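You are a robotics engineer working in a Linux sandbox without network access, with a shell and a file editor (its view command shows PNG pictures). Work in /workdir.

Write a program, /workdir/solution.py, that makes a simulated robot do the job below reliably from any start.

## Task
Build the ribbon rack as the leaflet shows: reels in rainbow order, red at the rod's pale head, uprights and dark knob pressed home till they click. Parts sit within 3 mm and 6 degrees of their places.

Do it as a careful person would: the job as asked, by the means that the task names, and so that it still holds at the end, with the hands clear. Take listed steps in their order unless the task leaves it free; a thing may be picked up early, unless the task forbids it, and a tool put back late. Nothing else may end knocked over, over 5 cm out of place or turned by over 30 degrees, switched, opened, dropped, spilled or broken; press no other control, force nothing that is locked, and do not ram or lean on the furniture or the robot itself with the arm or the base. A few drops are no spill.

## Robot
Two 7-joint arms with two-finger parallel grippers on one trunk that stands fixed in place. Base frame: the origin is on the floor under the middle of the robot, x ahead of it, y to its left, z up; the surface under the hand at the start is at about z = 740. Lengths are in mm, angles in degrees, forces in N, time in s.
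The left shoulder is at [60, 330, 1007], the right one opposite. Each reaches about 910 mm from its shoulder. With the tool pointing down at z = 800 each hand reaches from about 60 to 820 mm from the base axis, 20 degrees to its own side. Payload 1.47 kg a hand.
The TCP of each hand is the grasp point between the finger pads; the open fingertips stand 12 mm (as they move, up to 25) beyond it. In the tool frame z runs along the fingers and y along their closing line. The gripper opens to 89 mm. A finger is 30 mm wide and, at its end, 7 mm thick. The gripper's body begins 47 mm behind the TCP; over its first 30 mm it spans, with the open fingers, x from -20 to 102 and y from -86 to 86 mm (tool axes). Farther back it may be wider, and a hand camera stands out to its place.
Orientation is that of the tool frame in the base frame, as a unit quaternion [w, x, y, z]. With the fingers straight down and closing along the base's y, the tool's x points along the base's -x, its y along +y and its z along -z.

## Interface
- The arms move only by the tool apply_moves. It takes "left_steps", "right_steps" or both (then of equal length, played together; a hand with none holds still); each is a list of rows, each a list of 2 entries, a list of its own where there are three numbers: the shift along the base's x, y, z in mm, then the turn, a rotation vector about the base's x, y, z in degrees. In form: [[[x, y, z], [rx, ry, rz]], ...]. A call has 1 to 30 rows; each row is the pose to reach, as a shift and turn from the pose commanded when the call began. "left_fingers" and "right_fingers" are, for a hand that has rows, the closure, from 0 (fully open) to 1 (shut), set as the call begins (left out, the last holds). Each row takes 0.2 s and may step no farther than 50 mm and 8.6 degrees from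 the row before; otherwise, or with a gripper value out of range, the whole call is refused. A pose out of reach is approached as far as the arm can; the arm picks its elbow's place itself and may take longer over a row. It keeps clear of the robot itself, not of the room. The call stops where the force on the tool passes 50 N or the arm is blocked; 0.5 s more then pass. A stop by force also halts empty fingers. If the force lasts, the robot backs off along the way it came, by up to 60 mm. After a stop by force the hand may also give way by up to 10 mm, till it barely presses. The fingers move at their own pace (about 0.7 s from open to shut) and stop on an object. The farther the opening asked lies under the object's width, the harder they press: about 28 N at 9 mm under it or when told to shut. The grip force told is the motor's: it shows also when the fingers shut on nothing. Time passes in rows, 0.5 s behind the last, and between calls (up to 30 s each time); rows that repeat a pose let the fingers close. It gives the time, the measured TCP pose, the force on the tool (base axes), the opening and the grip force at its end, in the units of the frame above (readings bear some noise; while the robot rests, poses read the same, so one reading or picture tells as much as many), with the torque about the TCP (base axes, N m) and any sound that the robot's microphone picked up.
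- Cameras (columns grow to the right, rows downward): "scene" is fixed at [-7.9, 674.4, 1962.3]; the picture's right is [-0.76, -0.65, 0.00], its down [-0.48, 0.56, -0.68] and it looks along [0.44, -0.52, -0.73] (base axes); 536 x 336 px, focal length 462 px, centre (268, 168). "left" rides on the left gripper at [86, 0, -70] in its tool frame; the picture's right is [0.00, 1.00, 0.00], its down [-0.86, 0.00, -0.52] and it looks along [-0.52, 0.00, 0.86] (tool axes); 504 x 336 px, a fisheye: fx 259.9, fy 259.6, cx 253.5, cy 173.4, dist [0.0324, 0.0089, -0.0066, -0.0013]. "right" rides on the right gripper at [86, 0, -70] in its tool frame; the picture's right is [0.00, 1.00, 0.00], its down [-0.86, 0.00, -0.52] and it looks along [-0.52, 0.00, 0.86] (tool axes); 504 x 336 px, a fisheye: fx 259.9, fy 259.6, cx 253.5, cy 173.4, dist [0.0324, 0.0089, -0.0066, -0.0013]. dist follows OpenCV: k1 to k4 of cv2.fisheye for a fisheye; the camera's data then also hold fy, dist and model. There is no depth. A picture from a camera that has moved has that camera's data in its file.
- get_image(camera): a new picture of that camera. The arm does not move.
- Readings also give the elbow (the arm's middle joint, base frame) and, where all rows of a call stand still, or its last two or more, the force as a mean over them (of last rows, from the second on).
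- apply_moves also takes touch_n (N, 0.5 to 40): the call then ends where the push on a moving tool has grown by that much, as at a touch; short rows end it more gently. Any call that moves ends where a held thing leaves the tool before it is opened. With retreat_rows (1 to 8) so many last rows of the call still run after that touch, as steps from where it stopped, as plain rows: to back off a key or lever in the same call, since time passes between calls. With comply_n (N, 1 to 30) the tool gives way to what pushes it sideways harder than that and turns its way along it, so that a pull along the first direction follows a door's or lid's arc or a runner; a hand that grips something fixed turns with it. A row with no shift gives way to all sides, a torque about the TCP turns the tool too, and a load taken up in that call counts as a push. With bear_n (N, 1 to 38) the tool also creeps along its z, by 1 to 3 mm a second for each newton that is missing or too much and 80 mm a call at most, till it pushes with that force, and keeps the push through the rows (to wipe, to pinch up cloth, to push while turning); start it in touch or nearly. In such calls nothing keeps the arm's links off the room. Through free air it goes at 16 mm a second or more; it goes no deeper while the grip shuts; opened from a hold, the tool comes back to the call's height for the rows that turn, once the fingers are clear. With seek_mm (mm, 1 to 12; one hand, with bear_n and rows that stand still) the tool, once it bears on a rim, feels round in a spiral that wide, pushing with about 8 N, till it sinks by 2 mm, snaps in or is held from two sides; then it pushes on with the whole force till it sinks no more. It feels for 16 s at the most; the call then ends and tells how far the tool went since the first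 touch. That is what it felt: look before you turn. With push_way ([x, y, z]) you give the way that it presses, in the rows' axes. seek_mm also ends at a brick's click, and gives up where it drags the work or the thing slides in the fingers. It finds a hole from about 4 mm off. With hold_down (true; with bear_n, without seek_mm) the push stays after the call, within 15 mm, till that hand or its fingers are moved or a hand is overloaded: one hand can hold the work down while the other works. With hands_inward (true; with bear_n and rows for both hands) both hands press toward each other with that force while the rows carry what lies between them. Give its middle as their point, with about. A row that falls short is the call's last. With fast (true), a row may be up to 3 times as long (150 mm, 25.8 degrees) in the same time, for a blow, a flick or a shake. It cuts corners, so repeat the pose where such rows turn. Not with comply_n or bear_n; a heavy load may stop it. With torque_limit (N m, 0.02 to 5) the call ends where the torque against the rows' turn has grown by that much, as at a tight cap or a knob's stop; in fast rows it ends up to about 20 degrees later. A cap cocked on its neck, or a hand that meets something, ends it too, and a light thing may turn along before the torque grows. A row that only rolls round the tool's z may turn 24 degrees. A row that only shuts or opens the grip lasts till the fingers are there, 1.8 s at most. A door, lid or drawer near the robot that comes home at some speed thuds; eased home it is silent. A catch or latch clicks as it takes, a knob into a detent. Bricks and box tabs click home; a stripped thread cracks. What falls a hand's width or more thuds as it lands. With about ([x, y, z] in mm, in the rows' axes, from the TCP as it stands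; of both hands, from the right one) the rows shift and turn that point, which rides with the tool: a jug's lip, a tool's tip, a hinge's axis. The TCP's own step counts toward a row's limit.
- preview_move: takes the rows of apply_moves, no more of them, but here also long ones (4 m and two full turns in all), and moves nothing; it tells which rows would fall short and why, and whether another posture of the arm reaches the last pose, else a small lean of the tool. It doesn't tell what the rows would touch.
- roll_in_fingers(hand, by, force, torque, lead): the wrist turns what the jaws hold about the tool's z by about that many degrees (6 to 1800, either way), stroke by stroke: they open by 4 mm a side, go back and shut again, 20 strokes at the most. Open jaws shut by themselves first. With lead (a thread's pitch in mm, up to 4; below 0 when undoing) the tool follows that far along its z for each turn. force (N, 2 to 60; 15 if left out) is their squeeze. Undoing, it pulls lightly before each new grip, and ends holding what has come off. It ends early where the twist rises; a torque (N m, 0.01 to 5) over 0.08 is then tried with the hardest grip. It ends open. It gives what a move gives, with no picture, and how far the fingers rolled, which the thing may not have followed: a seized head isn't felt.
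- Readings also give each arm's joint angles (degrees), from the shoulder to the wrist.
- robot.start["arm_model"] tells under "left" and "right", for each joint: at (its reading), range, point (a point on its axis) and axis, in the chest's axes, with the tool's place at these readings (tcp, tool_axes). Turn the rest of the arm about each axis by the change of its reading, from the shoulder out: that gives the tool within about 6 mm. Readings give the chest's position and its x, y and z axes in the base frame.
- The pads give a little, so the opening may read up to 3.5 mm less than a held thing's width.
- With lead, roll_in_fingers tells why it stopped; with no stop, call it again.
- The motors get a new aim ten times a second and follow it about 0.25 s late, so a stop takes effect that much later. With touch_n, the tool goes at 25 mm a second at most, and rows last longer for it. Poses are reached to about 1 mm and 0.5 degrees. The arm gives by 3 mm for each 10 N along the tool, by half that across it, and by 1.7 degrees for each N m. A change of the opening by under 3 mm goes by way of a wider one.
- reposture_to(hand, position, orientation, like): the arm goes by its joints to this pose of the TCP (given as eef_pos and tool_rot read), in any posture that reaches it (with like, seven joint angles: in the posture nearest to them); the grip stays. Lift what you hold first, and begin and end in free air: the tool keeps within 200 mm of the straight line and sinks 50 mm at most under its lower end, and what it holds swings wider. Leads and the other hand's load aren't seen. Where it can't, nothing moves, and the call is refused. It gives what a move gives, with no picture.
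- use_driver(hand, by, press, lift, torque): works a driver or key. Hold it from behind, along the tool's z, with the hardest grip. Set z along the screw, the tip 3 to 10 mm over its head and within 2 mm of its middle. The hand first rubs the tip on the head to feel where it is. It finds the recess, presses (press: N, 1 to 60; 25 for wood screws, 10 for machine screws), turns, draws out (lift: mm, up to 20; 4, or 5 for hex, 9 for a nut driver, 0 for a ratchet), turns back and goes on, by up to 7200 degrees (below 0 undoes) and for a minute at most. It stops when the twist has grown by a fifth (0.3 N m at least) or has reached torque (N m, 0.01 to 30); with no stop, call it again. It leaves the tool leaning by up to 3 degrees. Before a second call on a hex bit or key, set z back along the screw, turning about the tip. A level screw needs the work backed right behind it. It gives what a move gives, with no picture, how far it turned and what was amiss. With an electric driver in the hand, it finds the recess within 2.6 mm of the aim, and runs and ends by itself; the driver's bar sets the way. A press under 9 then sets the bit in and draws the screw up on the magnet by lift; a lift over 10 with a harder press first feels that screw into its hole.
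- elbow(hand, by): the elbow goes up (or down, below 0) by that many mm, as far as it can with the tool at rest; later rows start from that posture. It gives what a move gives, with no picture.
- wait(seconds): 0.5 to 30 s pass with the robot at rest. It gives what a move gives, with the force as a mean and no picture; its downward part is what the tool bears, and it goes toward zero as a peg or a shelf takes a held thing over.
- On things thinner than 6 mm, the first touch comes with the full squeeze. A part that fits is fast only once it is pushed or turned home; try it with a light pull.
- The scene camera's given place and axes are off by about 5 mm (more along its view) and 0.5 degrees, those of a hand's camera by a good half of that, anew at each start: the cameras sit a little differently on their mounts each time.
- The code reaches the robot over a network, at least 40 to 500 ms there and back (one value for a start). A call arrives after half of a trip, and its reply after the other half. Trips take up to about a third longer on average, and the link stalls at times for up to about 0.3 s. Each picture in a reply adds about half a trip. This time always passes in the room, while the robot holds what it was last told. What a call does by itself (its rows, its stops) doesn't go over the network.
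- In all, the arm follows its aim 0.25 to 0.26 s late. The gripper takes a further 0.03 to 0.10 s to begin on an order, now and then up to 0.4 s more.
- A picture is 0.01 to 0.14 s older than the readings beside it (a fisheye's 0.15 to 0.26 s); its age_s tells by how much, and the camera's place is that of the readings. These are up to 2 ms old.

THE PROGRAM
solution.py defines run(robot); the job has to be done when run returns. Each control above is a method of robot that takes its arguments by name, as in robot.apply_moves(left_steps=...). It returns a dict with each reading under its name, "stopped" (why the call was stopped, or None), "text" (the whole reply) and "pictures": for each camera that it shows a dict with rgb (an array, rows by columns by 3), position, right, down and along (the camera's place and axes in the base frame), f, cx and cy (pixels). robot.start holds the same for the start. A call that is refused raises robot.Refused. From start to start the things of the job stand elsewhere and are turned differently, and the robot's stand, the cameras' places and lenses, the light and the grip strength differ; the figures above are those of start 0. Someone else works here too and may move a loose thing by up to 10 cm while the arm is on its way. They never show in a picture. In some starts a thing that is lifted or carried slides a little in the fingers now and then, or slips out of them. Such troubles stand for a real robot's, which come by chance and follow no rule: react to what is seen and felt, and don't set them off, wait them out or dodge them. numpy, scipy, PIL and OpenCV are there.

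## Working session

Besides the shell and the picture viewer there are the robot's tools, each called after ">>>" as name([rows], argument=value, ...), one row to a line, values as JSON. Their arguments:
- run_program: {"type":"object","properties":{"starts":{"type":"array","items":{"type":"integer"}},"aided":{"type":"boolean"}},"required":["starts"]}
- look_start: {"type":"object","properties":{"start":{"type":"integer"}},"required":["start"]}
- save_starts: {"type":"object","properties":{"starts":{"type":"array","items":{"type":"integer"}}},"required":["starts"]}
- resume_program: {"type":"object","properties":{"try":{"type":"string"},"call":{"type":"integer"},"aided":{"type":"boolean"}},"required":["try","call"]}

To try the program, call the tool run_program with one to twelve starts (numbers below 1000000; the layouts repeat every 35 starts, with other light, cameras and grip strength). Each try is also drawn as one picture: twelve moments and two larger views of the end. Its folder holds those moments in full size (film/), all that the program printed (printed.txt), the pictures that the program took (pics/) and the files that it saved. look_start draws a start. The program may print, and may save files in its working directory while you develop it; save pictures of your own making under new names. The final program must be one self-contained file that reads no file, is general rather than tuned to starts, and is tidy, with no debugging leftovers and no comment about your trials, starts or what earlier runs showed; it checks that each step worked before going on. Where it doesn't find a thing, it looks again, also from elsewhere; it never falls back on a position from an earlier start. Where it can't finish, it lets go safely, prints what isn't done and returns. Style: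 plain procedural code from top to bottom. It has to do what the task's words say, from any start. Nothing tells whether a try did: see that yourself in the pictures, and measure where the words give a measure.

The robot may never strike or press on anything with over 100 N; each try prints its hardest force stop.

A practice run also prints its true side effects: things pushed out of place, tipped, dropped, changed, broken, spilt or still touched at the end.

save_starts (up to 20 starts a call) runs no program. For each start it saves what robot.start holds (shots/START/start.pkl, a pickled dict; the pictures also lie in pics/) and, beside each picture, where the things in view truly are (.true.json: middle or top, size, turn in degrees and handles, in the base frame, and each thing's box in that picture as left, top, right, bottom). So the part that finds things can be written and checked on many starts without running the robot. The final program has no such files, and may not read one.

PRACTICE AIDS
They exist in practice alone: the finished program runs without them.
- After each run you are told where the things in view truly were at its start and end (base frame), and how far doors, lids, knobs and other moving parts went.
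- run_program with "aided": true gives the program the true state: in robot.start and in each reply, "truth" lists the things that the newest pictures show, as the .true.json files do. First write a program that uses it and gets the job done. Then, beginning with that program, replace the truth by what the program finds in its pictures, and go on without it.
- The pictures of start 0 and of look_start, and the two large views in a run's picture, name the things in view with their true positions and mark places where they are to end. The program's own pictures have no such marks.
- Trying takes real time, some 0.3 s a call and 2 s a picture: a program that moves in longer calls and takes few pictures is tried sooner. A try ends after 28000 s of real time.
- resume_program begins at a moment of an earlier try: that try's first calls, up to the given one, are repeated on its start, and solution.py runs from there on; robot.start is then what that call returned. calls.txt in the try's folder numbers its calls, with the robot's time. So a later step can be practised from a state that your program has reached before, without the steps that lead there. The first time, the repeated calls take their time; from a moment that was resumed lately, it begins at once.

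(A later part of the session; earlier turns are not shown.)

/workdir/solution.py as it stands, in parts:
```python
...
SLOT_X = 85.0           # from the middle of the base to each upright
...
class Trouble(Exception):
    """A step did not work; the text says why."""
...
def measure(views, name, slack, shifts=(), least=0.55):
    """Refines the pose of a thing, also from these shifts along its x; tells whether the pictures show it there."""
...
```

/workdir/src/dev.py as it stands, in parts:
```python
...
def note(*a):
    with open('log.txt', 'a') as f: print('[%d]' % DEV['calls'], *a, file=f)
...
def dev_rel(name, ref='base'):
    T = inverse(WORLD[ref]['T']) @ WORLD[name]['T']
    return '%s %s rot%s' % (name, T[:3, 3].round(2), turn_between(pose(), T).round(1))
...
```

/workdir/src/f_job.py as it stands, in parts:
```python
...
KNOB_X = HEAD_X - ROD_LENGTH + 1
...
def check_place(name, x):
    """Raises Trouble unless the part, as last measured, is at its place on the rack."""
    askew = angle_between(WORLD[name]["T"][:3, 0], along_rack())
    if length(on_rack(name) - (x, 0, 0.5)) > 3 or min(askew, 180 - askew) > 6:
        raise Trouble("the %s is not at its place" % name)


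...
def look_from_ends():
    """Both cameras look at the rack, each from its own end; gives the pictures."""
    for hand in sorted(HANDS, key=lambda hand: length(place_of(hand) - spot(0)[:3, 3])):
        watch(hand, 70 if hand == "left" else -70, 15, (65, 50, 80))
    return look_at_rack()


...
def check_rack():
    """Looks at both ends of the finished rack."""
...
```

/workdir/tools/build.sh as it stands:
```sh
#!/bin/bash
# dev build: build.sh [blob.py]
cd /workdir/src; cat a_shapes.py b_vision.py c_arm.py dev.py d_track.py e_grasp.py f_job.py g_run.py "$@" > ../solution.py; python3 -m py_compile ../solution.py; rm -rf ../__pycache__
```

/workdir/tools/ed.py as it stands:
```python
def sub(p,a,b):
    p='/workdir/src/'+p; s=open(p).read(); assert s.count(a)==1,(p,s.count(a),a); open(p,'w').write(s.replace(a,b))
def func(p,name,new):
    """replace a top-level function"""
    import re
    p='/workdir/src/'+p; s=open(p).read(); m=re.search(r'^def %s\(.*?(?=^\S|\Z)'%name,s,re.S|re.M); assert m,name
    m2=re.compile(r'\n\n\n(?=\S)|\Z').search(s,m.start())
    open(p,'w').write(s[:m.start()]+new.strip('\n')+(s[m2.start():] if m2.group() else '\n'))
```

```bash
cd /workdir; python3 - <<'EOF'
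import sys; sys.path.insert(0,'tools')
from ed import *
func('f_job.py','check_rack','''def check_rack():
    """Checks the uprights and the knob on the finished rack."""
    views = look_from_ends()
    for name, x in (("upright 1", -SLOT_X), ("upright 2", SLOT_X), ("knob", KNOB_X + 1)):
        if not measure(views, name, (2, 1, 1, 1, 1, 1), least=0.35):
            raise Trouble("the %s cannot be made out on the rack" % name)
        note(dev_rel(name))  #dev
        check_place(name, x)
''')
EOF
tail -12 src/f_job.py; tools/build.sh; wc -l solution.py; cat src/dev.py; cp -r src /tmp/src_bak6
```

```text
        move(hand, tool_of(hand)[:3, 2] * -70)
    raise Trouble("the reels do not stay at their places")


def check_rack():
    """Checks the uprights and the knob on the finished rack."""
    views = look_from_ends()
    for name, x in (("upright 1", -SLOT_X), ("upright 2", SLOT_X), ("knob", KNOB_X + 1)):
        if not measure(views, name, (2, 1, 1, 1, 1, 1), least=0.35):
            raise Trouble("the %s cannot be made out on the rack" % name)
        note(dev_rel(name))  #dev
        check_place(name, x)
2056 solution.py

# ================================================================ development only
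import pickle as _pk, time as _tm, sys as _sys
np.set_printoptions(precision=2, suppress=True, linewidth=200)
DEV = {'n': 0, 'calls': 0, 'truth': {}}
_call, _make_view = call, make_view
def call(name, **kw):
    r = _call(name, **kw)
    DEV['calls'] += 1
    t = [l for l in r['text'].split('\n') if not l.startswith(('left_', 'right_', 'left j', 'right j', 'clock', 'chest', 'truth', 'taken'))]
    if name != 'get_image' and (t or r['stopped']): note('   <%d' % DEV['calls'], name, ' | '.join(t)[:400], '||', r['stopped'] if r['stopped'] and r['stopped'] not in r['text'] else '')
    if r.get('truth'): DEV['truth'] = r['truth']
    return r
def make_view(hand, picture, hands):
    v = _make_view(hand, picture, hands)
    v['id'] = DEV['calls']
    if 'link' in ROBOT and ROBOT['link'] is not None:
        _pk.dump(dict(hand=hand, picture=picture, hands=hands, truth=DEV['truth'], state=dev_state()), open('v%03d.pkl' % DEV['calls'], 'wb'))
    return v
def dev_state():
    return dict(calls=DEV['calls'], world={k: dict(v) for k, v in WORLD.items()}, robot={k: (dict(v) if k in HANDS else v) for k, v in ROBOT.items() if k not in ('link', 'readings', 'views')},
                readings={k: v for k, v in ROBOT['readings'].items() if k != 'pictures'})
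def dev_load(st):
    WORLD.clear(); WORLD.update(st['world']); ROBOT.update(st['robot'])
    for h in HANDS: ROBOT[h].setdefault('offset', np.zeros(3))
    ROBOT.setdefault('clicks', 0); WORLD.setdefault("trunk", thing("trunk", pose(Z * TABLE_Z)))
    for h in HANDS: ROBOT[h].setdefault('ahead', []); ROBOT[h].setdefault('home', SEEDS[7])
    for w in WORLD.values():
        if w['kind'] in SOLIDS: w['solids'] = SOLIDS[w['kind']]
        if w['kind'] in SETTING[:-1]: w['colour'] = 'grey'
def dev_pose(T):
    return '%s x%s z%s' % (T[:3, 3].round(1), T[:3, 0].round(3).tolist(), T[:3, 2].round(3).tolist())
def note(*a):
    with open('log.txt', 'a') as f: print('[%d]' % DEV['calls'], *a, file=f)
def dev_save(tag):
    note('== saved', tag)
    _pk.dump(dev_state(), open('state_%s.pkl' % tag, 'wb'))
def dev_force(hand):
    return 'F%s T%s gap %.1f' % (reading(hand, 'wrist_force'), reading(hand, 'ft_torque'), gap_of(hand))
def dev_rel(name, ref='base'):
    T = inverse(WORLD[ref]['T']) @ WORLD[name]['T']
    return '%s %s rot%s' % (name, T[:3, 3].round(2), turn_between(pose(), T).round(1))
def dev_resume(robot, blob):
    import base64, zlib
    sts = [_pk.loads(zlib.decompress(base64.b64decode(b))) for b in blob]
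    def off(st):
        if 'pictures' in robot.start and 'left_eef_pos' not in robot.start:
            return abs(float(robot.start.get('clock', 0)) - float(st['readings']['clock']))
        return abs(float(robot.start['clock']) - float(st['readings']['clock'])) + sum(length(np.array(robot.start[h + '_joint angles']) - st['readings'][h + '_joint angles']) for h in HANDS)
    st = min(sts, key=off); note('resume', [round(off(s), 1) for s in sts], list(robot.start))
    dev_load(st); ROBOT.update(link=robot, readings=robot.start if 'left_eef_pos' in robot.start else st['readings']); DEV['calls'] = st['calls']

def dev_report():
    note('END', ROBOT['readings'].get('clock'), 'cpu %.0f' % _tm.process_time())
```

>>> run_program(starts=[136,137,138,139,140,141,142,143,144,145,146,147])

```text
start 136: the program ran to its end; ended at 735 s after 439 calls; force stops 0; side effects: none; picture: runs/035_start136/film.png
truly, at the start (base frame, mm): ribbon rack base middle [717.0, 50.0, 769.0], turned 89.0 degrees; ribbon rod middle [552.0, 261.0, 774.0], turned 0.0 degrees; red ribbon reel middle [578.0, -257.0, 761.0], turned -74.0 degrees; orange ribbon reel middle [470.0, 26.0, 761.0], turned 12.0 degrees; yellow ribbon reel middle [748.0, -157.0, 761.0], turned -167.0 degrees; green ribbon reel middle [477.0, -203.0, 761.0], turned 158.0 degrees; blue ribbon reel middle [665.0, -308.0, 761.0], turned -77.0 degrees; purple ribbon reel middle [628.0, -140.0, 761.0], turned -90.0 degrees; walnut upright middle [723.0, 328.0, 790.0], turned -90.0 degrees; walnut upright middle [723.0, 272.0, 790.0], turned -90.0 degrees; walnut end knob middle [450.0, -87.0, 754.0], turned -119.0 degrees; rod cradle middle [553.0, 270.0, 762.0], turned -90.0 degrees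; grey project board middle [623.0, 50.0, 744.0], turned -90.0 degrees; upright holder middle [723.0, 300.0, 758.0], turned -90.0 degrees
truly, at the end (base frame, mm): ribbon rack base middle [718.0, 36.0, 769.0], turned 89.0 degrees; ribbon rod middle [721.0, 137.0, 808.0], turned -2.0 degrees; red ribbon reel middle [720.0, 97.0, 808.0], turned 178.0 degrees; orange ribbon reel middle [719.0, 72.0, 808.0], turned -2.0 degrees; yellow ribbon reel middle [718.0, 47.0, 808.0], turned -1.0 degrees; green ribbon reel middle [717.0, 20.0, 807.0], turned 178.0 degrees; blue ribbon reel middle [717.0, -5.0, 807.0], turned -2.0 degrees; purple ribbon reel middle [717.0, -30.0, 807.0], turned 178.0 degrees; walnut upright middle [720.0, 121.0, 792.0], turned -91.0 degrees; walnut upright middle [716.0, -49.0, 792.0], turned -92.0 degrees; walnut end knob middle [450.0, -87.0, 754.0], turned -119.0 degrees; rod cradle middle [552.0, 270.0, 762.0], turned -90.0 degrees; pink baby t-shirt middle [677.0, -446.0, 773.0]
Trouble with the orange: the orange left the fingers
Trouble with the rod: the base is not where it was
Trouble with the rod: the base is not where it was
Trouble with the rod: the base is not where it was
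Trouble with the rod: the base is not where it was
Trouble with the rod: the base is not where it was
Trouble with the rod: the base is not where it was
Trouble with the rod: the base is not where it was
Trouble with the rod: the base is not where it was
Trouble with the rod: the base is not where it was
Not done: push_rod_home (rod), fit_knob (knob), spread_reels (base), check_rack (base); the base is not where it was.

start 137: the program ran to its end; ended at 542 s after 337 calls; force stops 0; side effects: none; picture: runs/035_start137/film.png
truly, at the start (base frame, mm): ribbon rack base middle [663.0, 50.0, 769.0], turned -90.0 degrees; ribbon rod middle [552.0, 261.0, 774.0], turned 0.0 degrees; red ribbon reel middle [600.0, -278.0, 761.0], turned 118.0 degrees; orange ribbon reel middle [447.0, -24.0, 758.0], turned -65.0 degrees; yellow ribbon reel middle [728.0, -114.0, 761.0], turned -173.0 degrees; green ribbon reel middle [467.0, -205.0, 761.0], turned -170.0 degrees; blue ribbon reel middle [778.0, -289.0, 761.0], turned 46.0 degrees; purple ribbon reel middle [604.0, -165.0, 761.0], turned -105.0 degrees; walnut upright middle [723.0, 328.0, 790.0], turned -90.0 degrees; walnut upright middle [723.0, 272.0, 790.0], turned -90.0 degrees; walnut end knob middle [487.0, -92.0, 758.0], turned -93.0 degrees; rod cradle middle [553.0, 270.0, 762.0], turned -90.0 degrees; grey project board middle [623.0, 50.0, 744.0], turned -90.0 degrees; upright holder middle [723.0, 300.0, 758.0], turned -90.0 degrees; pink baby t-shirt middle [677.0, -446.0, 773.0]
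truly, at the end (base frame, mm): ribbon rack base middle [665.0, 43.0, 769.0], turned -90.0 degrees; ribbon rod middle [665.0, 46.0, 808.0], turned 0.0 degrees; red ribbon reel middle [665.0, 107.0, 808.0], turned 0.0 degrees; orange ribbon reel middle [665.0, 82.0, 808.0], turned -180.0 degrees; yellow ribbon reel middle [665.0, 57.0, 808.0], turned 0.0 degrees; green ribbon reel middle [666.0, 29.0, 808.0], turned -180.0 degrees; blue ribbon reel middle [666.0, 4.0, 808.0], turned 0.0 degrees; purple ribbon reel middle [666.0, -21.0, 808.0], turned -180.0 degrees; walnut upright middle [665.0, 128.0, 792.0], turned -89.0 degrees; walnut upright middle [666.0, -42.0, 792.0], turned -90.0 degrees; walnut end knob middle [666.0, -58.0, 808.0], turned -180.0 degrees; rod cradle middle [553.0, 270.0, 762.0], turned -90.0 degrees; pink baby t-shirt middle [677.0, -446.0, 773.0]
The ribbon rack is built.

start 138: the program ran to its end; ended at 833 s after 473 calls; force stops 0; side effects: none; picture: runs/035_start138/film.png
truly, at the start (base frame, mm): ribbon rack base middle [598.0, 84.0, 769.0], turned -1.0 degrees; ribbon rod middle [552.0, 261.0, 774.0], turned 0.0 degrees; red ribbon reel middle [637.0, -302.0, 761.0], turned 162.0 degrees; orange ribbon reel middle [530.0, -15.0, 761.0], turned 101.0 degrees; yellow ribbon reel middle [723.0, -150.0, 761.0], turned -90.0 degrees; green ribbon reel middle [488.0, -222.0, 761.0], turned 53.0 degrees; blue ribbon reel middle [728.0, -250.0, 761.0], turned -90.0 degrees; purple ribbon reel middle [628.0, -140.0, 761.0], turned -90.0 degrees; walnut upright middle [723.0, 328.0, 790.0], turned -90.0 degrees; walnut upright middle [723.0, 272.0, 790.0], turned -90.0 degrees; walnut end knob middle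 [404.0, 30.0, 749.0], turned 89.0 degrees; yellow baby t-shirt middle [676.0, 555.0, 772.0]; pink baby t-shirt middle [677.0, -446.0, 773.0]; grey project board middle [623.0, 50.0, 744.0], turned -90.0 degrees
truly, at the end (base frame, mm): ribbon rack base middle [645.0, 62.0, 769.0], turned -91.0 degrees; ribbon rod middle [645.0, 64.0, 808.0], turned -1.0 degrees; red ribbon reel middle [645.0, 121.0, 808.0], turned 179.0 degrees; orange ribbon reel middle [645.0, 96.0, 808.0], turned -1.0 degrees; yellow ribbon reel middle [645.0, 71.0, 808.0], turned 179.0 degrees; green ribbon reel middle [644.0, 46.0, 808.0], turned -1.0 degrees; blue ribbon reel middle [644.0, 21.0, 808.0], turned 179.0 degrees; purple ribbon reel middle [643.0, -4.0, 808.0], turned 179.0 degrees; walnut upright middle [646.0, 147.0, 792.0], turned -91.0 degrees; walnut upright middle [643.0, -23.0, 792.0], turned -91.0 degrees; walnut end knob middle [643.0, -41.0, 808.0], turned -1.0 degrees; rod cradle middle [553.0, 270.0, 762.0], turned -90.0 degrees; pink baby t-shirt middle [677.0, -446.0, 773.0]
Trouble with the base: the base is not where it was
Trouble with the base: the base is not where it was
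Trouble with the base: the base is not where it was
Trouble with the base: the base is not where it was
Trouble with the base: the base is not where it was
Trouble with the base: the base is not where it was
Trouble with the base: the base is not where it was
Trouble with the base: the base is not where it was
Trouble with the base: the base is not where it was
Not done: spread_reels (base), check_rack (base); the base is not where it was.

start 139: the program ran to its end; ended at 668 s after 401 calls; force stops 0; side effects: none; picture: runs/035_start139/film.png
truly, at the start (base frame, mm): ribbon rack base middle [684.0, 159.0, 769.0], turned 81.0 degrees; ribbon rod middle [552.0, 361.0, 774.0], turned 0.0 degrees; red ribbon reel middle [607.0, -208.0, 761.0], turned 165.0 degrees; orange ribbon reel middle [480.0, 83.0, 761.0], turned 9.0 degrees; yellow ribbon reel middle [723.0, -50.0, 761.0], turned -90.0 degrees; green ribbon reel middle [452.0, -98.0, 759.0], turned -139.0 degrees; blue ribbon reel middle [760.0, -192.0, 761.0], turned -161.0 degrees; purple ribbon reel middle [606.0, -40.0, 761.0], turned 54.0 degrees; walnut upright middle [723.0, 428.0, 790.0], turned -90.0 degrees; walnut upright middle [723.0, 372.0, 790.0], turned -90.0 degrees; walnut end knob middle [471.0, -1.0, 758.0], turned -55.0 degrees; grey project board middle [623.0, 150.0, 744.0], turned -90.0 degrees; rod cradle middle [553.0, 370.0, 762.0], turned -90.0 degrees
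truly, at the end (base frame, mm): ribbon rack base middle [684.0, 162.0, 769.0], turned 80.0 degrees; ribbon rod middle [684.0, 164.0, 808.0], turned -10.0 degrees; red ribbon reel middle [695.0, 226.0, 808.0], turned 170.0 degrees; orange ribbon reel middle [691.0, 201.0, 808.0], turned -10.0 degrees; yellow ribbon reel middle [686.0, 174.0, 808.0], turned 170.0 degrees; green ribbon reel middle [682.0, 149.0, 808.0], turned 170.0 degrees; blue ribbon reel middle [677.0, 123.0, 808.0], turned 170.0 degrees; purple ribbon reel middle [673.0, 99.0, 808.0], turned -10.0 degrees; walnut upright middle [698.0, 245.0, 792.0], turned -100.0 degrees; walnut upright middle [669.0, 78.0, 792.0], turned -100.0 degrees; walnut end knob middle [666.0, 61.0, 809.0], turned -10.0 degrees; rod cradle middle [553.0, 370.0, 762.0], turned -90.0 degrees; pink baby t-shirt middle [677.0, -346.0, 773.0]; grey project board middle [623.0, 150.0, 744.0], turned -90.0 degrees
The ribbon rack is built.

start 140: the program ran to its end; ended at 587 s after 346 calls; force stops 0; side effects: none; picture: runs/035_start140/film.png
truly, at the start (base frame, mm): ribbon rack base middle [710.0, -48.0, 769.0], turned -91.0 degrees; ribbon rod middle [601.0, 164.0, 774.0], turned -1.0 degrees; red ribbon reel middle [670.0, -384.0, 761.0], turned 25.0 degrees; orange ribbon reel middle [522.0, -63.0, 761.0], turned -123.0 degrees; yellow ribbon reel middle [747.0, -211.0, 761.0], turned 11.0 degrees; green ribbon reel middle [516.0, -260.0, 761.0], turned 27.0 degrees; blue ribbon reel middle [749.0, -414.0, 760.0], turned -177.0 degrees; purple ribbon reel middle [670.0, -257.0, 761.0], turned 7.0 degrees; walnut upright middle [772.0, 230.0, 790.0], turned -91.0 degrees; walnut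 upright middle [772.0, 174.0, 790.0], turned -91.0 degrees; walnut end knob middle [617.0, -158.0, 758.0], turned -52.0 degrees; rod cradle middle [602.0, 173.0, 762.0], turned -91.0 degrees; grey project board middle [670.0, -48.0, 744.0], turned -91.0 degrees; upright holder middle [772.0, 202.0, 758.0], turned -91.0 degrees
truly, at the end (base frame, mm): ribbon rack base middle [712.0, -45.0, 769.0], turned -91.0 degrees; ribbon rod middle [712.0, -41.0, 808.0], turned -1.0 degrees; red ribbon reel middle [713.0, 20.0, 808.0], turned -1.0 degrees; orange ribbon reel middle [713.0, -5.0, 808.0], turned 179.0 degrees; yellow ribbon reel middle [712.0, -30.0, 808.0], turned 179.0 degrees; green ribbon reel middle [712.0, -59.0, 808.0], turned -1.0 degrees; blue ribbon reel middle [712.0, -84.0, 808.0], turned 179.0 degrees; purple ribbon reel middle [711.0, -109.0, 808.0], turned -1.0 degrees; walnut upright middle [713.0, 40.0, 792.0], turned -91.0 degrees; walnut upright middle [711.0, -130.0, 792.0], turned -91.0 degrees; walnut end knob middle [711.0, -146.0, 808.0], turned -1.0 degrees; rod cradle middle [601.0, 173.0, 762.0], turned -91.0 degrees
The ribbon rack is built.

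start 141: the program ran to its end; ended at 656 s after 340 calls; force stops 0; side effects: none; picture: runs/035_start141/film.png
truly, at the start (base frame, mm): ribbon rack base middle [681.0, 93.0, 769.0], turned -75.0 degrees; ribbon rod middle [552.0, 261.0, 774.0], turned 0.0 degrees; red ribbon reel middle [586.0, -247.0, 761.0], turned 175.0 degrees; orange ribbon reel middle [438.0, 29.0, 757.0], turned -118.0 degrees; yellow ribbon reel middle [710.0, -128.0, 761.0], turned -166.0 degrees; green ribbon reel middle [472.0, -173.0, 761.0], turned -89.0 degrees; blue ribbon reel middle [762.0, -234.0, 761.0], turned -173.0 degrees; purple ribbon reel middle [632.0, -168.0, 761.0], turned -178.0 degrees; walnut upright middle [723.0, 328.0, 790.0], turned -90.0 degrees; walnut upright middle [723.0, 272.0, 790.0], turned -90.0 degrees; walnut end knob middle [522.0, -28.0, 758.0], turned 98.0 degrees; rod cradle middle [553.0, 270.0, 762.0], turned -90.0 degrees; grey project board middle [623.0, 50.0, 744.0], turned -90.0 degrees; upright holder middle [723.0, 300.0, 758.0], turned -90.0 degrees; pink baby t-shirt middle [677.0, -446.0, 773.0]
truly, at the end (base frame, mm): ribbon rack base middle [683.0, 94.0, 769.0], turned -75.0 degrees; ribbon rod middle [682.0, 97.0, 808.0], turned 15.0 degrees; red ribbon reel middle [666.0, 156.0, 808.0], turned -165.0 degrees; orange ribbon reel middle [673.0, 131.0, 808.0], turned -165.0 degrees; yellow ribbon reel middle [679.0, 107.0, 808.0], turned -165.0 degrees; green ribbon reel middle [686.0, 83.0, 808.0], turned 15.0 degrees; blue ribbon reel middle [694.0, 56.0, 808.0], turned -165.0 degrees; purple ribbon reel middle [700.0, 32.0, 808.0], turned -165.0 degrees; walnut upright middle [661.0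, 176.0, 792.0], turned -75.0 degrees; walnut upright middle [706.0, 12.0, 792.0], turned -75.0 degrees; walnut end knob middle [710.0, -3.0, 808.0], turned -165.0 degrees; rod cradle middle [552.0, 270.0, 762.0], turned -90.0 degrees; pink baby t-shirt middle [677.0, -446.0, 773.0]
The ribbon rack is built.

start 142: the program ran to its end; ended at 574 s after 357 calls; force stops 0; side effects: none; picture: runs/035_start142/film.png
truly, at the start (base frame, mm): ribbon rack base middle [685.0, 76.0, 769.0], turned -89.0 degrees; ribbon rod middle [552.0, 261.0, 774.0], turned 0.0 degrees; red ribbon reel middle [601.0, -266.0, 761.0], turned -76.0 degrees; orange ribbon reel middle [582.0, 0.0, 761.0], turned -91.0 degrees; yellow ribbon reel middle [723.0, -150.0, 761.0], turned -90.0 degrees; green ribbon reel middle [412.0, -154.0, 752.0], turned -39.0 degrees; blue ribbon reel middle [686.0, -277.0, 761.0], turned -36.0 degrees; purple ribbon reel middle [636.0, -117.0, 761.0], turned -131.0 degrees; walnut upright middle [723.0, 328.0, 790.0], turned -90.0 degrees; walnut upright middle [723.0, 272.0, 790.0], turned -90.0 degrees; walnut end knob middle [464.0, -19.0, 758.0], turned 54.0 degrees; rod cradle middle [553.0, 270.0, 762.0], turned -90.0 degrees; grey project board middle [623.0, 50.0, 744.0], turned -90.0 degrees; pink baby t-shirt middle [677.0, -446.0, 773.0]; upright holder middle [723.0, 300.0, 758.0], turned -90.0 degrees
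truly, at the end (base frame, mm): ribbon rack base middle [687.0, 81.0, 769.0], turned -88.0 degrees; ribbon rod middle [687.0, 85.0, 808.0], turned 2.0 degrees; red ribbon reel middle [685.0, 146.0, 808.0], turned -178.0 degrees; orange ribbon reel middle [685.0, 121.0, 808.0], turned -178.0 degrees; yellow ribbon reel middle [686.0, 96.0, 808.0], turned -178.0 degrees; green ribbon reel middle [687.0, 67.0, 808.0], turned 2.0 degrees; blue ribbon reel middle [688.0, 42.0, 808.0], turned 2.0 degrees; purple ribbon reel middle [689.0, 17.0, 808.0], turned -178.0 degrees; walnut upright middle [684.0, 166.0, 792.0], turned -88.0 degrees; walnut upright middle [689.0, -4.0, 792.0], turned -88.0 degrees; walnut end knob middle [690.0, -20.0, 808.0], turned 2.0 degrees; rod cradle middle [552.0, 270.0, 762.0], turned -91.0 degrees; pink baby t-shirt middle [677.0, -446.0, 773.0]
The ribbon rack is built.

start 143: the program ran to its end; ended at 688 s after 405 calls; force stops 0; side effects: none; picture: runs/035_start143/film.png
truly, at the start (base frame, mm): ribbon rack base middle [663.0, -50.0, 769.0], turned -90.0 degrees; ribbon rod middle [552.0, 161.0, 774.0], turned 0.0 degrees; red ribbon reel middle [706.0, -433.0, 757.0], turned 131.0 degrees; orange ribbon reel middle [441.0, -139.0, 757.0], turned 84.0 degrees; yellow ribbon reel middle [723.0, -250.0, 761.0], turned -90.0 degrees; green ribbon reel middle [511.0, -328.0, 761.0], turned 116.0 degrees; blue ribbon reel middle [728.0, -350.0, 761.0], turned -90.0 degrees; purple ribbon reel middle [628.0, -240.0, 761.0], turned -90.0 degrees; walnut upright middle [723.0, 228.0, 790.0], turned -90.0 degrees; walnut upright middle [723.0, 172.0, 790.0], turned -90.0 degrees; walnut end knob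 middle [561.0, -198.0, 758.0], turned 16.0 degrees; pink baby t-shirt middle [677.0, -547.0, 773.0]; rod cradle middle [553.0, 170.0, 762.0], turned -90.0 degrees; grey project board middle [623.0, -50.0, 744.0], turned -90.0 degrees
truly, at the end (base frame, mm): ribbon rack base middle [666.0, -44.0, 769.0], turned -90.0 degrees; ribbon rod middle [666.0, -41.0, 808.0], turned 0.0 degrees; red ribbon reel middle [666.0, 20.0, 808.0], turned -180.0 degrees; orange ribbon reel middle [666.0, -5.0, 808.0], turned -180.0 degrees; yellow ribbon reel middle [666.0, -32.0, 808.0], turned -180.0 degrees; green ribbon reel middle [666.0, -57.0, 808.0], turned -180.0 degrees; blue ribbon reel middle [666.0, -83.0, 808.0], turned -180.0 degrees; purple ribbon reel middle [666.0, -108.0, 808.0], turned -180.0 degrees; walnut upright middle [665.0, 41.0, 792.0], turned -89.0 degrees; walnut upright middle [666.0, -129.0, 792.0], turned -90.0 degrees; walnut end knob middle [666.0, -145.0, 808.0], turned 0.0 degrees; rod cradle middle [553.0, 170.0, 762.0], turned -90.0 degrees; yellow baby t-shirt middle [676.0, 454.0, 772.0]
The ribbon rack is built.

start 144: the program ran to its end; ended at 626 s after 354 calls; force stops 0; side effects: none; picture: runs/035_start144/film.png
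truly, at the start (base frame, mm): ribbon rack base middle [672.0, 29.0, 769.0], turned 75.0 degrees; ribbon rod middle [552.0, 261.0, 774.0], turned 0.0 degrees; red ribbon reel middle [576.0, -270.0, 761.0], turned 125.0 degrees; orange ribbon reel middle [538.0, 10.0, 761.0], turned -90.0 degrees; yellow ribbon reel middle [722.0, -161.0, 761.0], turned -111.0 degrees; green ribbon reel middle [484.0, -164.0, 761.0], turned 57.0 degrees; blue ribbon reel middle [728.0, -250.0, 761.0], turned -90.0 degrees; purple ribbon reel middle [628.0, -140.0, 761.0], turned -90.0 degrees; walnut upright middle [723.0, 328.0, 790.0], turned -90.0 degrees; walnut upright middle [723.0, 272.0, 790.0], turned -90.0 degrees; walnut end knob middle [449.0, -20.0, 749.0], turned -89.0 degrees; rod cradle middle [553.0, 270.0, 762.0], turned -90.0 degrees; grey project board middle [623.0, 50.0, 744.0], turned -90.0 degrees; upright holder middle [723.0, 300.0, 758.0], turned -90.0 degrees
truly, at the end (base frame, mm): ribbon rack base middle [676.0, 33.0, 769.0], turned 75.0 degrees; ribbon rod middle [677.0, 36.0, 808.0], turned -15.0 degrees; red ribbon reel middle [693.0, 95.0, 808.0], turned 165.0 degrees; orange ribbon reel middle [686.0, 69.0, 808.0], turned 165.0 degrees; yellow ribbon reel middle [679.0, 45.0, 808.0], turned 165.0 degrees; green ribbon reel middle [673.0, 21.0, 808.0], turned -15.0 degrees; blue ribbon reel middle [665.0, -6.0, 808.0], turned 165.0 degrees; purple ribbon reel middle [659.0, -31.0, 808.0], turned 165.0 degrees; walnut upright middle [698.0, 115.0, 792.0], turned -105.0 degrees; walnut upright middle [654.0, -50.0, 792.0], turned -105.0 degrees; walnut end knob middle [650.0, -65.0, 808.0], turned 165.0 degrees; rod cradle middle [553.0,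 270.0, 762.0], turned -90.0 degrees; pink baby t-shirt middle [677.0, -446.0, 773.0]
The ribbon rack is built.

start 145: the program ran to its end; ended at 974 s after 534 calls; force stops 0; side effects: none; picture: runs/035_start145/film.png
truly, at the start (base frame, mm): ribbon rack base middle [659.0, 28.0, 769.0], turned 5.0 degrees; ribbon rod middle [552.0, 311.0, 774.0], turned 0.0 degrees; red ribbon reel middle [636.0, -246.0, 761.0], turned -90.0 degrees; orange ribbon reel middle [471.0, 64.0, 761.0], turned 101.0 degrees; yellow ribbon reel middle [723.0, -100.0, 761.0], turned -90.0 degrees; green ribbon reel middle [456.0, -157.0, 760.0], turned 149.0 degrees; blue ribbon reel middle [741.0, -172.0, 761.0], turned 8.0 degrees; purple ribbon reel middle [644.0, -93.0, 761.0], turned -66.0 degrees; walnut upright middle [723.0, 378.0, 790.0], turned -90.0 degrees; walnut upright middle [723.0, 322.0, 790.0], turned -90.0 degrees; walnut end knob middle [497.0, -26.0, 758.0], turned 26.0 degrees; grey project board middle [623.0, 100.0, 744.0], turned -90.0 degrees; rod cradle middle [553.0, 320.0, 762.0], turned -90.0 degrees; pink baby t-shirt middle [677.0, -397.0, 773.0]; upright holder middle [723.0, 350.0, 758.0], turned -90.0 degrees
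truly, at the end (base frame, mm): ribbon rack base middle [665.0, 92.0, 769.0], turned -80.0 degrees; ribbon rod middle [665.0, 93.0, 808.0], turned 10.0 degrees; red ribbon reel middle [654.0, 153.0, 808.0], turned -170.0 degrees; orange ribbon reel middle [659.0, 128.0, 808.0], turned 10.0 degrees; yellow ribbon reel middle [663.0, 102.0, 808.0], turned -170.0 degrees; green ribbon reel middle [668.0, 77.0, 808.0], turned -170.0 degrees; blue ribbon reel middle [672.0, 52.0, 808.0], turned 10.0 degrees; purple ribbon reel middle [677.0, 27.0, 808.0], turned -170.0 degrees; walnut upright middle [650.0, 175.0, 792.0], turned -80.0 degrees; walnut upright middle [680.0, 8.0, 792.0], turned -80.0 degrees; walnut end knob middle [494.0, -27.0, 758.0], turned 25.0 degrees; rod cradle middle [553.0, 320.0, 762.0], turned -90.0 degrees; pink baby t-shirt middle [677.0, -397.0, 773.0]; upright holder middle [723.0, 350.0, 758.0], turned -90.0 degrees
Trouble with the knob: the base is not where it was
Trouble with the knob: the base is not where it was
Trouble with the knob: the base is not where it was
Trouble with the knob: the base is not where it was
Trouble with the knob: the base is not where it was
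Trouble with the knob: the base is not where it was
Trouble with the knob: the base is not where it was
Trouble with the knob: the base is not where it was
Trouble with the knob: the base is not where it was
Not done: fit_knob (knob), spread_reels (base), check_rack (base); the base is not where it was.

start 146: the program ran to its end; ended at 868 s after 406 calls; force stops 0; side effects: none; picture: runs/035_start146/film.png
truly, at the start (base frame, mm): ribbon rack base middle [663.0, 50.0, 769.0], turned -90.0 degrees; ribbon rod middle [552.0, 261.0, 774.0], turned 0.0 degrees; red ribbon reel middle [618.0, -296.0, 761.0], turned -76.0 degrees; orange ribbon reel middle [470.0, -1.0, 761.0], turned -77.0 degrees; yellow ribbon reel middle [703.0, -178.0, 761.0], turned 87.0 degrees; green ribbon reel middle [457.0, -201.0, 760.0], turned -142.0 degrees; blue ribbon reel middle [801.0, -351.0, 752.0], turned -102.0 degrees; purple ribbon reel middle [628.0, -140.0, 761.0], turned -90.0 degrees; walnut upright middle [723.0, 328.0, 790.0], turned -90.0 degrees; walnut upright middle [723.0, 272.0, 790.0], turned -90.0 degrees; walnut end knob middle [398.0, -28.0, 749.0], turned -96.0 degrees; yellow baby t-shirt middle [676.0, 555.0, 772.0]
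truly, at the end (base frame, mm): ribbon rack base middle [666.0, 52.0, 769.0], turned -90.0 degrees; ribbon rod middle [666.0, 55.0, 808.0], turned 0.0 degrees; red ribbon reel middle [667.0, 117.0, 808.0], turned 180.0 degrees; orange ribbon reel middle [666.0, 92.0, 808.0], turned 180.0 degrees; yellow ribbon reel middle [666.0, 64.0, 808.0], turned 0.0 degrees; green ribbon reel middle [666.0, 39.0, 808.0], turned 0.0 degrees; blue ribbon reel middle [666.0, 12.0, 808.0], turned 180.0 degrees; purple ribbon reel middle [666.0, -13.0, 808.0], turned 180.0 degrees; walnut upright middle [667.0, 137.0, 792.0], turned -90.0 degrees; walnut upright middle [666.0, -33.0, 792.0], turned -90.0 degrees; walnut end knob middle [666.0, -49.0, 808.0], turned 180.0 degrees; rod cradle middle [552.0, 270.0, 762.0], turned -90.0 degrees; pink baby t-shirt middle [677.0, -446.0, 773.0]
Trouble with the knob: no hand could take the knob where it lay
The ribbon rack is built.

start 147: the program ran to its end; ended at 657 s after 345 calls; force stops 0; side effects: none; picture: runs/035_start147/film.png
truly, at the start (base frame, mm): ribbon rack base middle [731.0, 65.0, 769.0], turned -91.0 degrees; ribbon rod middle [552.0, 261.0, 774.0], turned 0.0 degrees; red ribbon reel middle [597.0, -274.0, 761.0], turned -27.0 degrees; orange ribbon reel middle [472.0, -11.0, 761.0], turned -110.0 degrees; yellow ribbon reel middle [723.0, -127.0, 761.0], turned -76.0 degrees; green ribbon reel middle [492.0, -207.0, 761.0], turned -46.0 degrees; blue ribbon reel middle [776.0, -258.0, 761.0], turned -146.0 degrees; purple ribbon reel middle [628.0, -140.0, 761.0], turned -90.0 degrees; walnut upright middle [723.0, 328.0, 790.0], turned -90.0 degrees; walnut upright middle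 [723.0, 272.0, 790.0], turned -90.0 degrees; walnut end knob middle [429.0, -135.0, 749.0], turned 6.0 degrees; rod cradle middle [553.0, 270.0, 762.0], turned -90.0 degrees; grey project board middle [623.0, 50.0, 744.0], turned -90.0 degrees; pink baby t-shirt middle [677.0, -446.0, 773.0]; upright holder middle [723.0, 300.0, 758.0], turned -90.0 degrees
truly, at the end (base frame, mm): ribbon rack base middle [734.0, 72.0, 769.0], turned -91.0 degrees; ribbon rod middle [734.0, 76.0, 808.0], turned -1.0 degrees; red ribbon reel middle [735.0, 136.0, 808.0], turned -1.0 degrees; orange ribbon reel middle [734.0, 111.0, 808.0], turned 179.0 degrees; yellow ribbon reel middle [734.0, 86.0, 808.0], turned 179.0 degrees; green ribbon reel middle [734.0, 61.0, 808.0], turned -1.0 degrees; blue ribbon reel middle [733.0, 32.0, 808.0], turned 179.0 degrees; purple ribbon reel middle [733.0, 7.0, 808.0], turned 179.0 degrees; walnut upright middle [735.0, 157.0, 792.0], turned -91.0 degrees; walnut upright middle [733.0, -13.0, 792.0], turned -91.0 degrees; walnut end knob middle [732.0, -28.0, 808.0], turned -1.0 degrees; rod cradle middle [552.0, 270.0, 762.0], turned -90.0 degrees; pink baby t-shirt middle [677.0, -446.0, 773.0]
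The ribbon rack is built.
```

```bash
cd /workdir; for s in 136 138 145; do echo == $s; grep -n "TROUBLE" runs/035_start$s/log.txt | head -12; n=$(grep -n "TROUBLE.*base is not" runs/035_start$s/log.txt | head -1 | cut -d: -f1); sed -n "$((n-12)),$((n+14))p" runs/035_start$s/log.txt | cut -c1-260; done
```

```text
== 136
54:[118] TROUBLE orange the orange left the fingers
140:[314] TROUBLE rod the base is not where it was
145:[329] TROUBLE rod the base is not where it was
150:[344] TROUBLE rod the base is not where it was
155:[359] TROUBLE rod the base is not where it was
160:[374] TROUBLE rod the base is not where it was
165:[389] TROUBLE rod the base is not where it was
170:[404] TROUBLE rod the base is not where it was
175:[419] TROUBLE rod the base is not where it was
180:[434] TROUBLE rod the base is not where it was
[295] thread rod [239.91   0.57  60.34] rot[-0.2  0.   0.2] F[-0.5 -0.4  0.2] T[ 0.01 -0.02  0.03] gap 10.1
[296] thread rod [211.79   0.19  60.61] rot[-0.2  0.2  0.2] F[0.3 0.9 1. ] T[0.02 0.   0.04] gap 10.1
[297] thread rod [202.32   0.    61.04] rot[-0.2  0.   0.2] F[-0.5  3.9  1.3] T[-0.02 -0.01 -0.1 ] gap 10.1
[298] thread rod [196.9    0.04  61.06] rot[-0.3  0.1  0.3] F[-0.9  2.1  1.7] T[-0.03 -0.04  0.  ] gap 10.1
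[299] thread rod [189.69   0.99  61.22] rot[-0.3  0.   0.4] F[0.9 2.1 1.9] T[-0.05 -0.03  0.05] gap 10.1
[300] thread rod [186.51   0.69  61.48] rot[-0.3 -0.1  0.3] F[-0.4  3.2  2. ] T[0. 0. 0.] gap 10.1
[303] fit base q 0.78 1 by [-0.51 -0.56  1.74] [ 0.  -0.  -0.1]
[303] fit rod q 0.67 1 by [-0.37  0.09  0.11] [ 0.63  0.   -0.09]
[306] thread rod [182.07   0.23  59.84] rot[ 0.3 -0.  -0. ] F[-1.   0.8 -1.7] T[ 0.2  -0.04  0.04] gap 10.1
[307] thread rod [175.57   0.26  59.94] rot[ 0.3 -0.  -0. ] F[-0.1  1.1 -2.6] T[ 0.18  0.01 -0.01] gap 10.1
[309] == saved s10
[314] fit base q 0.49 1 by [-0.31  0.09  0.32] [ 0.   -0.   -0.07]
[314] TROUBLE rod the base is not where it was
[323] fit holder q 0.83 1 by [ 0.28  0.11 -0.14] [ 0.04 -0.01  0.07]
[323] fit cradle q 0.78 1 by [-0.63  0.08 -0.56] [ 0.04 -0.01  0.4 ]
[323] fit knob q 0.73 1 by [ 0.1   0.11 -0.11] [0.01 0.01 0.  ]
[329] fit base q 0.46 1 by [-0.3   0.4   0.04] [ 0.   -0.   -0.01]
[329] TROUBLE rod the base is not where it was
[338] fit holder q 0.83 1 by [-0.12 -0.03  0.02] [ 0.01 -0.07  0.01]
[338] fit cradle q 0.74 1 by [ 0.27  0.25 -0.45] [ 0.07 -0.05  0.06]
[338] fit knob q 0.72 1 by [ 0.07 -0.11  0.54] [0.01 0.02 0.  ]
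[344] fit base q 0.47 1 by [-0.43  0.55  0.59] [ 0.   -0.   -0.07]
[344] TROUBLE rod the base is not where it was
[353] fit holder q 0.79 1 by [ 0.51  0.28 -0.17] [ 0.02 -0.07  0.04]
[353] fit cradle q 0.74 1 by [-0.2  -0.23  0.05] [ 0.02 -0.03  0.13]
[353] fit knob q 0.72 1 by [-0.17 -0.03 -0.79] [0.01 0.01 0.  ]
[359] fit base q 0.52 1 by [-0.26 -1.43 -0.41] [-0. -0. -0.]
== 138
135:[361] TROUBLE base the base is not where it was
139:[375] TROUBLE base the base is not where it was
143:[389] TROUBLE base the base is not where it was
147:[402] TROUBLE base the base is not where it was
151:[415] TROUBLE base the base is not where it was
155:[428] TROUBLE base the base is not where it was
159:[442] TROUBLE base the base is not where it was
163:[456] TROUBLE base the base is not where it was
167:[469] TROUBLE base the base is not where it was
[322] == saved s11
[322] plan knob 8.3 right 30
[326] fit knob q 0.71 1 by [-3.18  0.19 -2.98] [-0.01 -0.    0.  ]
[331] closed F[-0.5  0.8  0. ] T[0.01 0.   0.  ] gap 30.9 [-0.5  -0.56  0.52]
[338] fit base q 0.88 1 by [ 0.4  -0.65 -0.12] [ 0.    0.   -0.12]
[338] fit knob q 0.52 25 by [ 0.53  0.19 -0.25] [-8.52 -0.06  0.  ]
[348]    <348 apply_moves the right tool went since the first touch: [0.5, 10.0, -0.8] | stopped in row 4 (right hand): it sank and bears again, or is held from two sides; the commanded pose is now the measured one || 
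[348] press 14 knob [-100.42   -0.91   57.18] rot[0.4 2.  0.8] F[-0.5 -2.2  0. ] T[-0.01  0.    0.01] gap 29.9
[349]    <349 apply_moves heard: snap || 
[349] press 22 knob [-84.    -4.95  59.62] rot[0.2 2.4 0.5] F[ -1.8 -13.1   4.7] T[-0.03  0.07  0.17] gap 29.9
[354] == saved s12
[361] fit base q 0.47 1 by [-1.31  1.39  1.35] [ 0.  -0.  -1.5]
[361] TROUBLE base the base is not where it was
[370] fit holder q 0.81 1 by [ 0.08 -0.12 -0.48] [-0.01  0.05  0.  ]
[370] fit cradle q 0.73 1 by [-0.36 -0.11 -0.33] [ 0.08 -0.03  0.06]
[375] fit base q 0.49 1 by [-1.35 -1.71  0.73] [-0.  -0.  -1.4]
[375] TROUBLE base the base is not where it was
[384] fit holder q 0.75 1 by [-0.2  -0.25  0.6 ] [-0.05  0.06  0.09]
[384] fit cradle q 0.74 1 by [ 0.45 -0.04  0.56] [ 0.02 -0.01 -0.08]
[389] fit base q 0.49 1 by [-1.35 -1.35  0.98] [-0.   -0.   -1.43]
[389] TROUBLE base the base is not where it was
[397] fit holder q 0.80 1 by [ 0.03  0.17 -0.57] [ 0.03 -0.12 -0.04]
[397] fit cradle q 0.71 1 by [-0.61 -0.57 -0.19] [ 0.02 -0.02  0.09]
[402] fit base q 0.50 1 by [-1.17 -1.46  0.95] [-0.   -0.   -1.46]
[402] TROUBLE base the base is not where it was
[410] fit holder q 0.77 1 by [-0.28 -0.54  0.88] [-0.05 -0.11 -0.01]
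[410] fit cradle q 0.69 1 by [0.79 0.08 0.65] [ 0.01 -0.04 -0.02]
== 145
128:[314] TROUBLE knob the base is not where it was
132:[324] TROUBLE knob the base is not where it was
145:[366] TROUBLE knob the base is not where it was
149:[376] TROUBLE knob the base is not where it was
162:[420] TROUBLE knob the base is not where it was
166:[430] TROUBLE knob the base is not where it was
179:[471] TROUBLE knob the base is not where it was
183:[481] TROUBLE knob the base is not where it was
196:[525] TROUBLE knob the base is not where it was
[284] thread rod [170.97   0.51  59.42] rot[ 0.1 -0.1  0.1] F[ 0.2 -0.4 -0.3] T[-0.03  0.    0.02] gap 9.9
[286] == saved s10
[291] fit base q 0.85 1 by [-0.28 -0.26 -0.01] [-0.   -0.    0.15]
[291] fit rod q 0.77 1 by [1.54 1.02 0.3 ] [ 0.08  0.   -0.44]
[298] fit base q 0.86 1 by [-0.17 -0.38  0.27] [ 0.   -0.   -0.06]
[299] fit rod q 0.71 5 by [ 0.1  -0.43 -0.21] [0.01 0.   0.01]
[299] pushed to 91.76655239737225 rod [90.96 -0.1  59.29] rot[-0. -0.  0.]
[299] == saved s11
[299] plan knob 8.7 right 30
[303] fit knob q 0.87 1 by [-0.15  0.58 -0.51] [ 0.  0. -0.]
[307] closed F[ 0.4 -0.1  0.1] T[ 0.04  0.02 -0.02] gap 30.0 [ 0.2  -0.49  0.2 ]
[314] fit base q 0.20 1 by [ 5.51 -5.8   0.96] [-0.   -0.   -2.53]
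[314] TROUBLE knob the base is not where it was
[319] fit holder q 0.80 1 by [-0.31 -0.17  0.09] [-0.01 -0.08  0.05]
[319] fit cradle q 0.74 1 by [-0.13  0.5  -0.32] [0.02 0.04 0.03]
[324] fit base q 0.20 1 by [ 3.29 -5.16 -0.24] [ 0.   -0.   -1.56]
[324] TROUBLE knob the base is not where it was
[331] press 8 knob [-123.23  148.11    9.46] rot[-23.3  88.   23.3] F[-1.9 -1.6  7.3] T[-0.1  -0.01 -0.06] gap 30.0
[339] fit holder q 0.80 1 by [ 0.5   0.32 -0.65] [ 0.08 -0.01 -0.01]
[339] fit cradle q 0.75 1 by [-0.27  0.45 -0.8 ] [0.07 0.04 0.03]
[339] found again knob [495.6 -26.9 758.7] x[-0.0, 0.0, -1.0] z[1.0, -0.0, -0.0]
[339] inspect knob [[496.0, -27.0, 758.0], [496.0, -24.0, 754.0], [560.0, 360.0, 786.0], [496.0, -26.0, 757.0]]
[352] fit knob q 0.83 14 by [495.51 -27.1  758.37] [-43.99  81.56  44.71]
[352] fit knob q 0.83 1 by [495.51 -27.1  758.36] [-44.03  81.62  44.69]
[352] inspected knob [495.5 -27.1 758.4] x[-0.0, 0.0, -1.0] z[0.545, 0.838, 0.0]
[352] plan knob 8.7 right 30
[356] fit knob q 0.88 1 by [-0.16  0.35  0.17] [ 0. -0. -0.]
```

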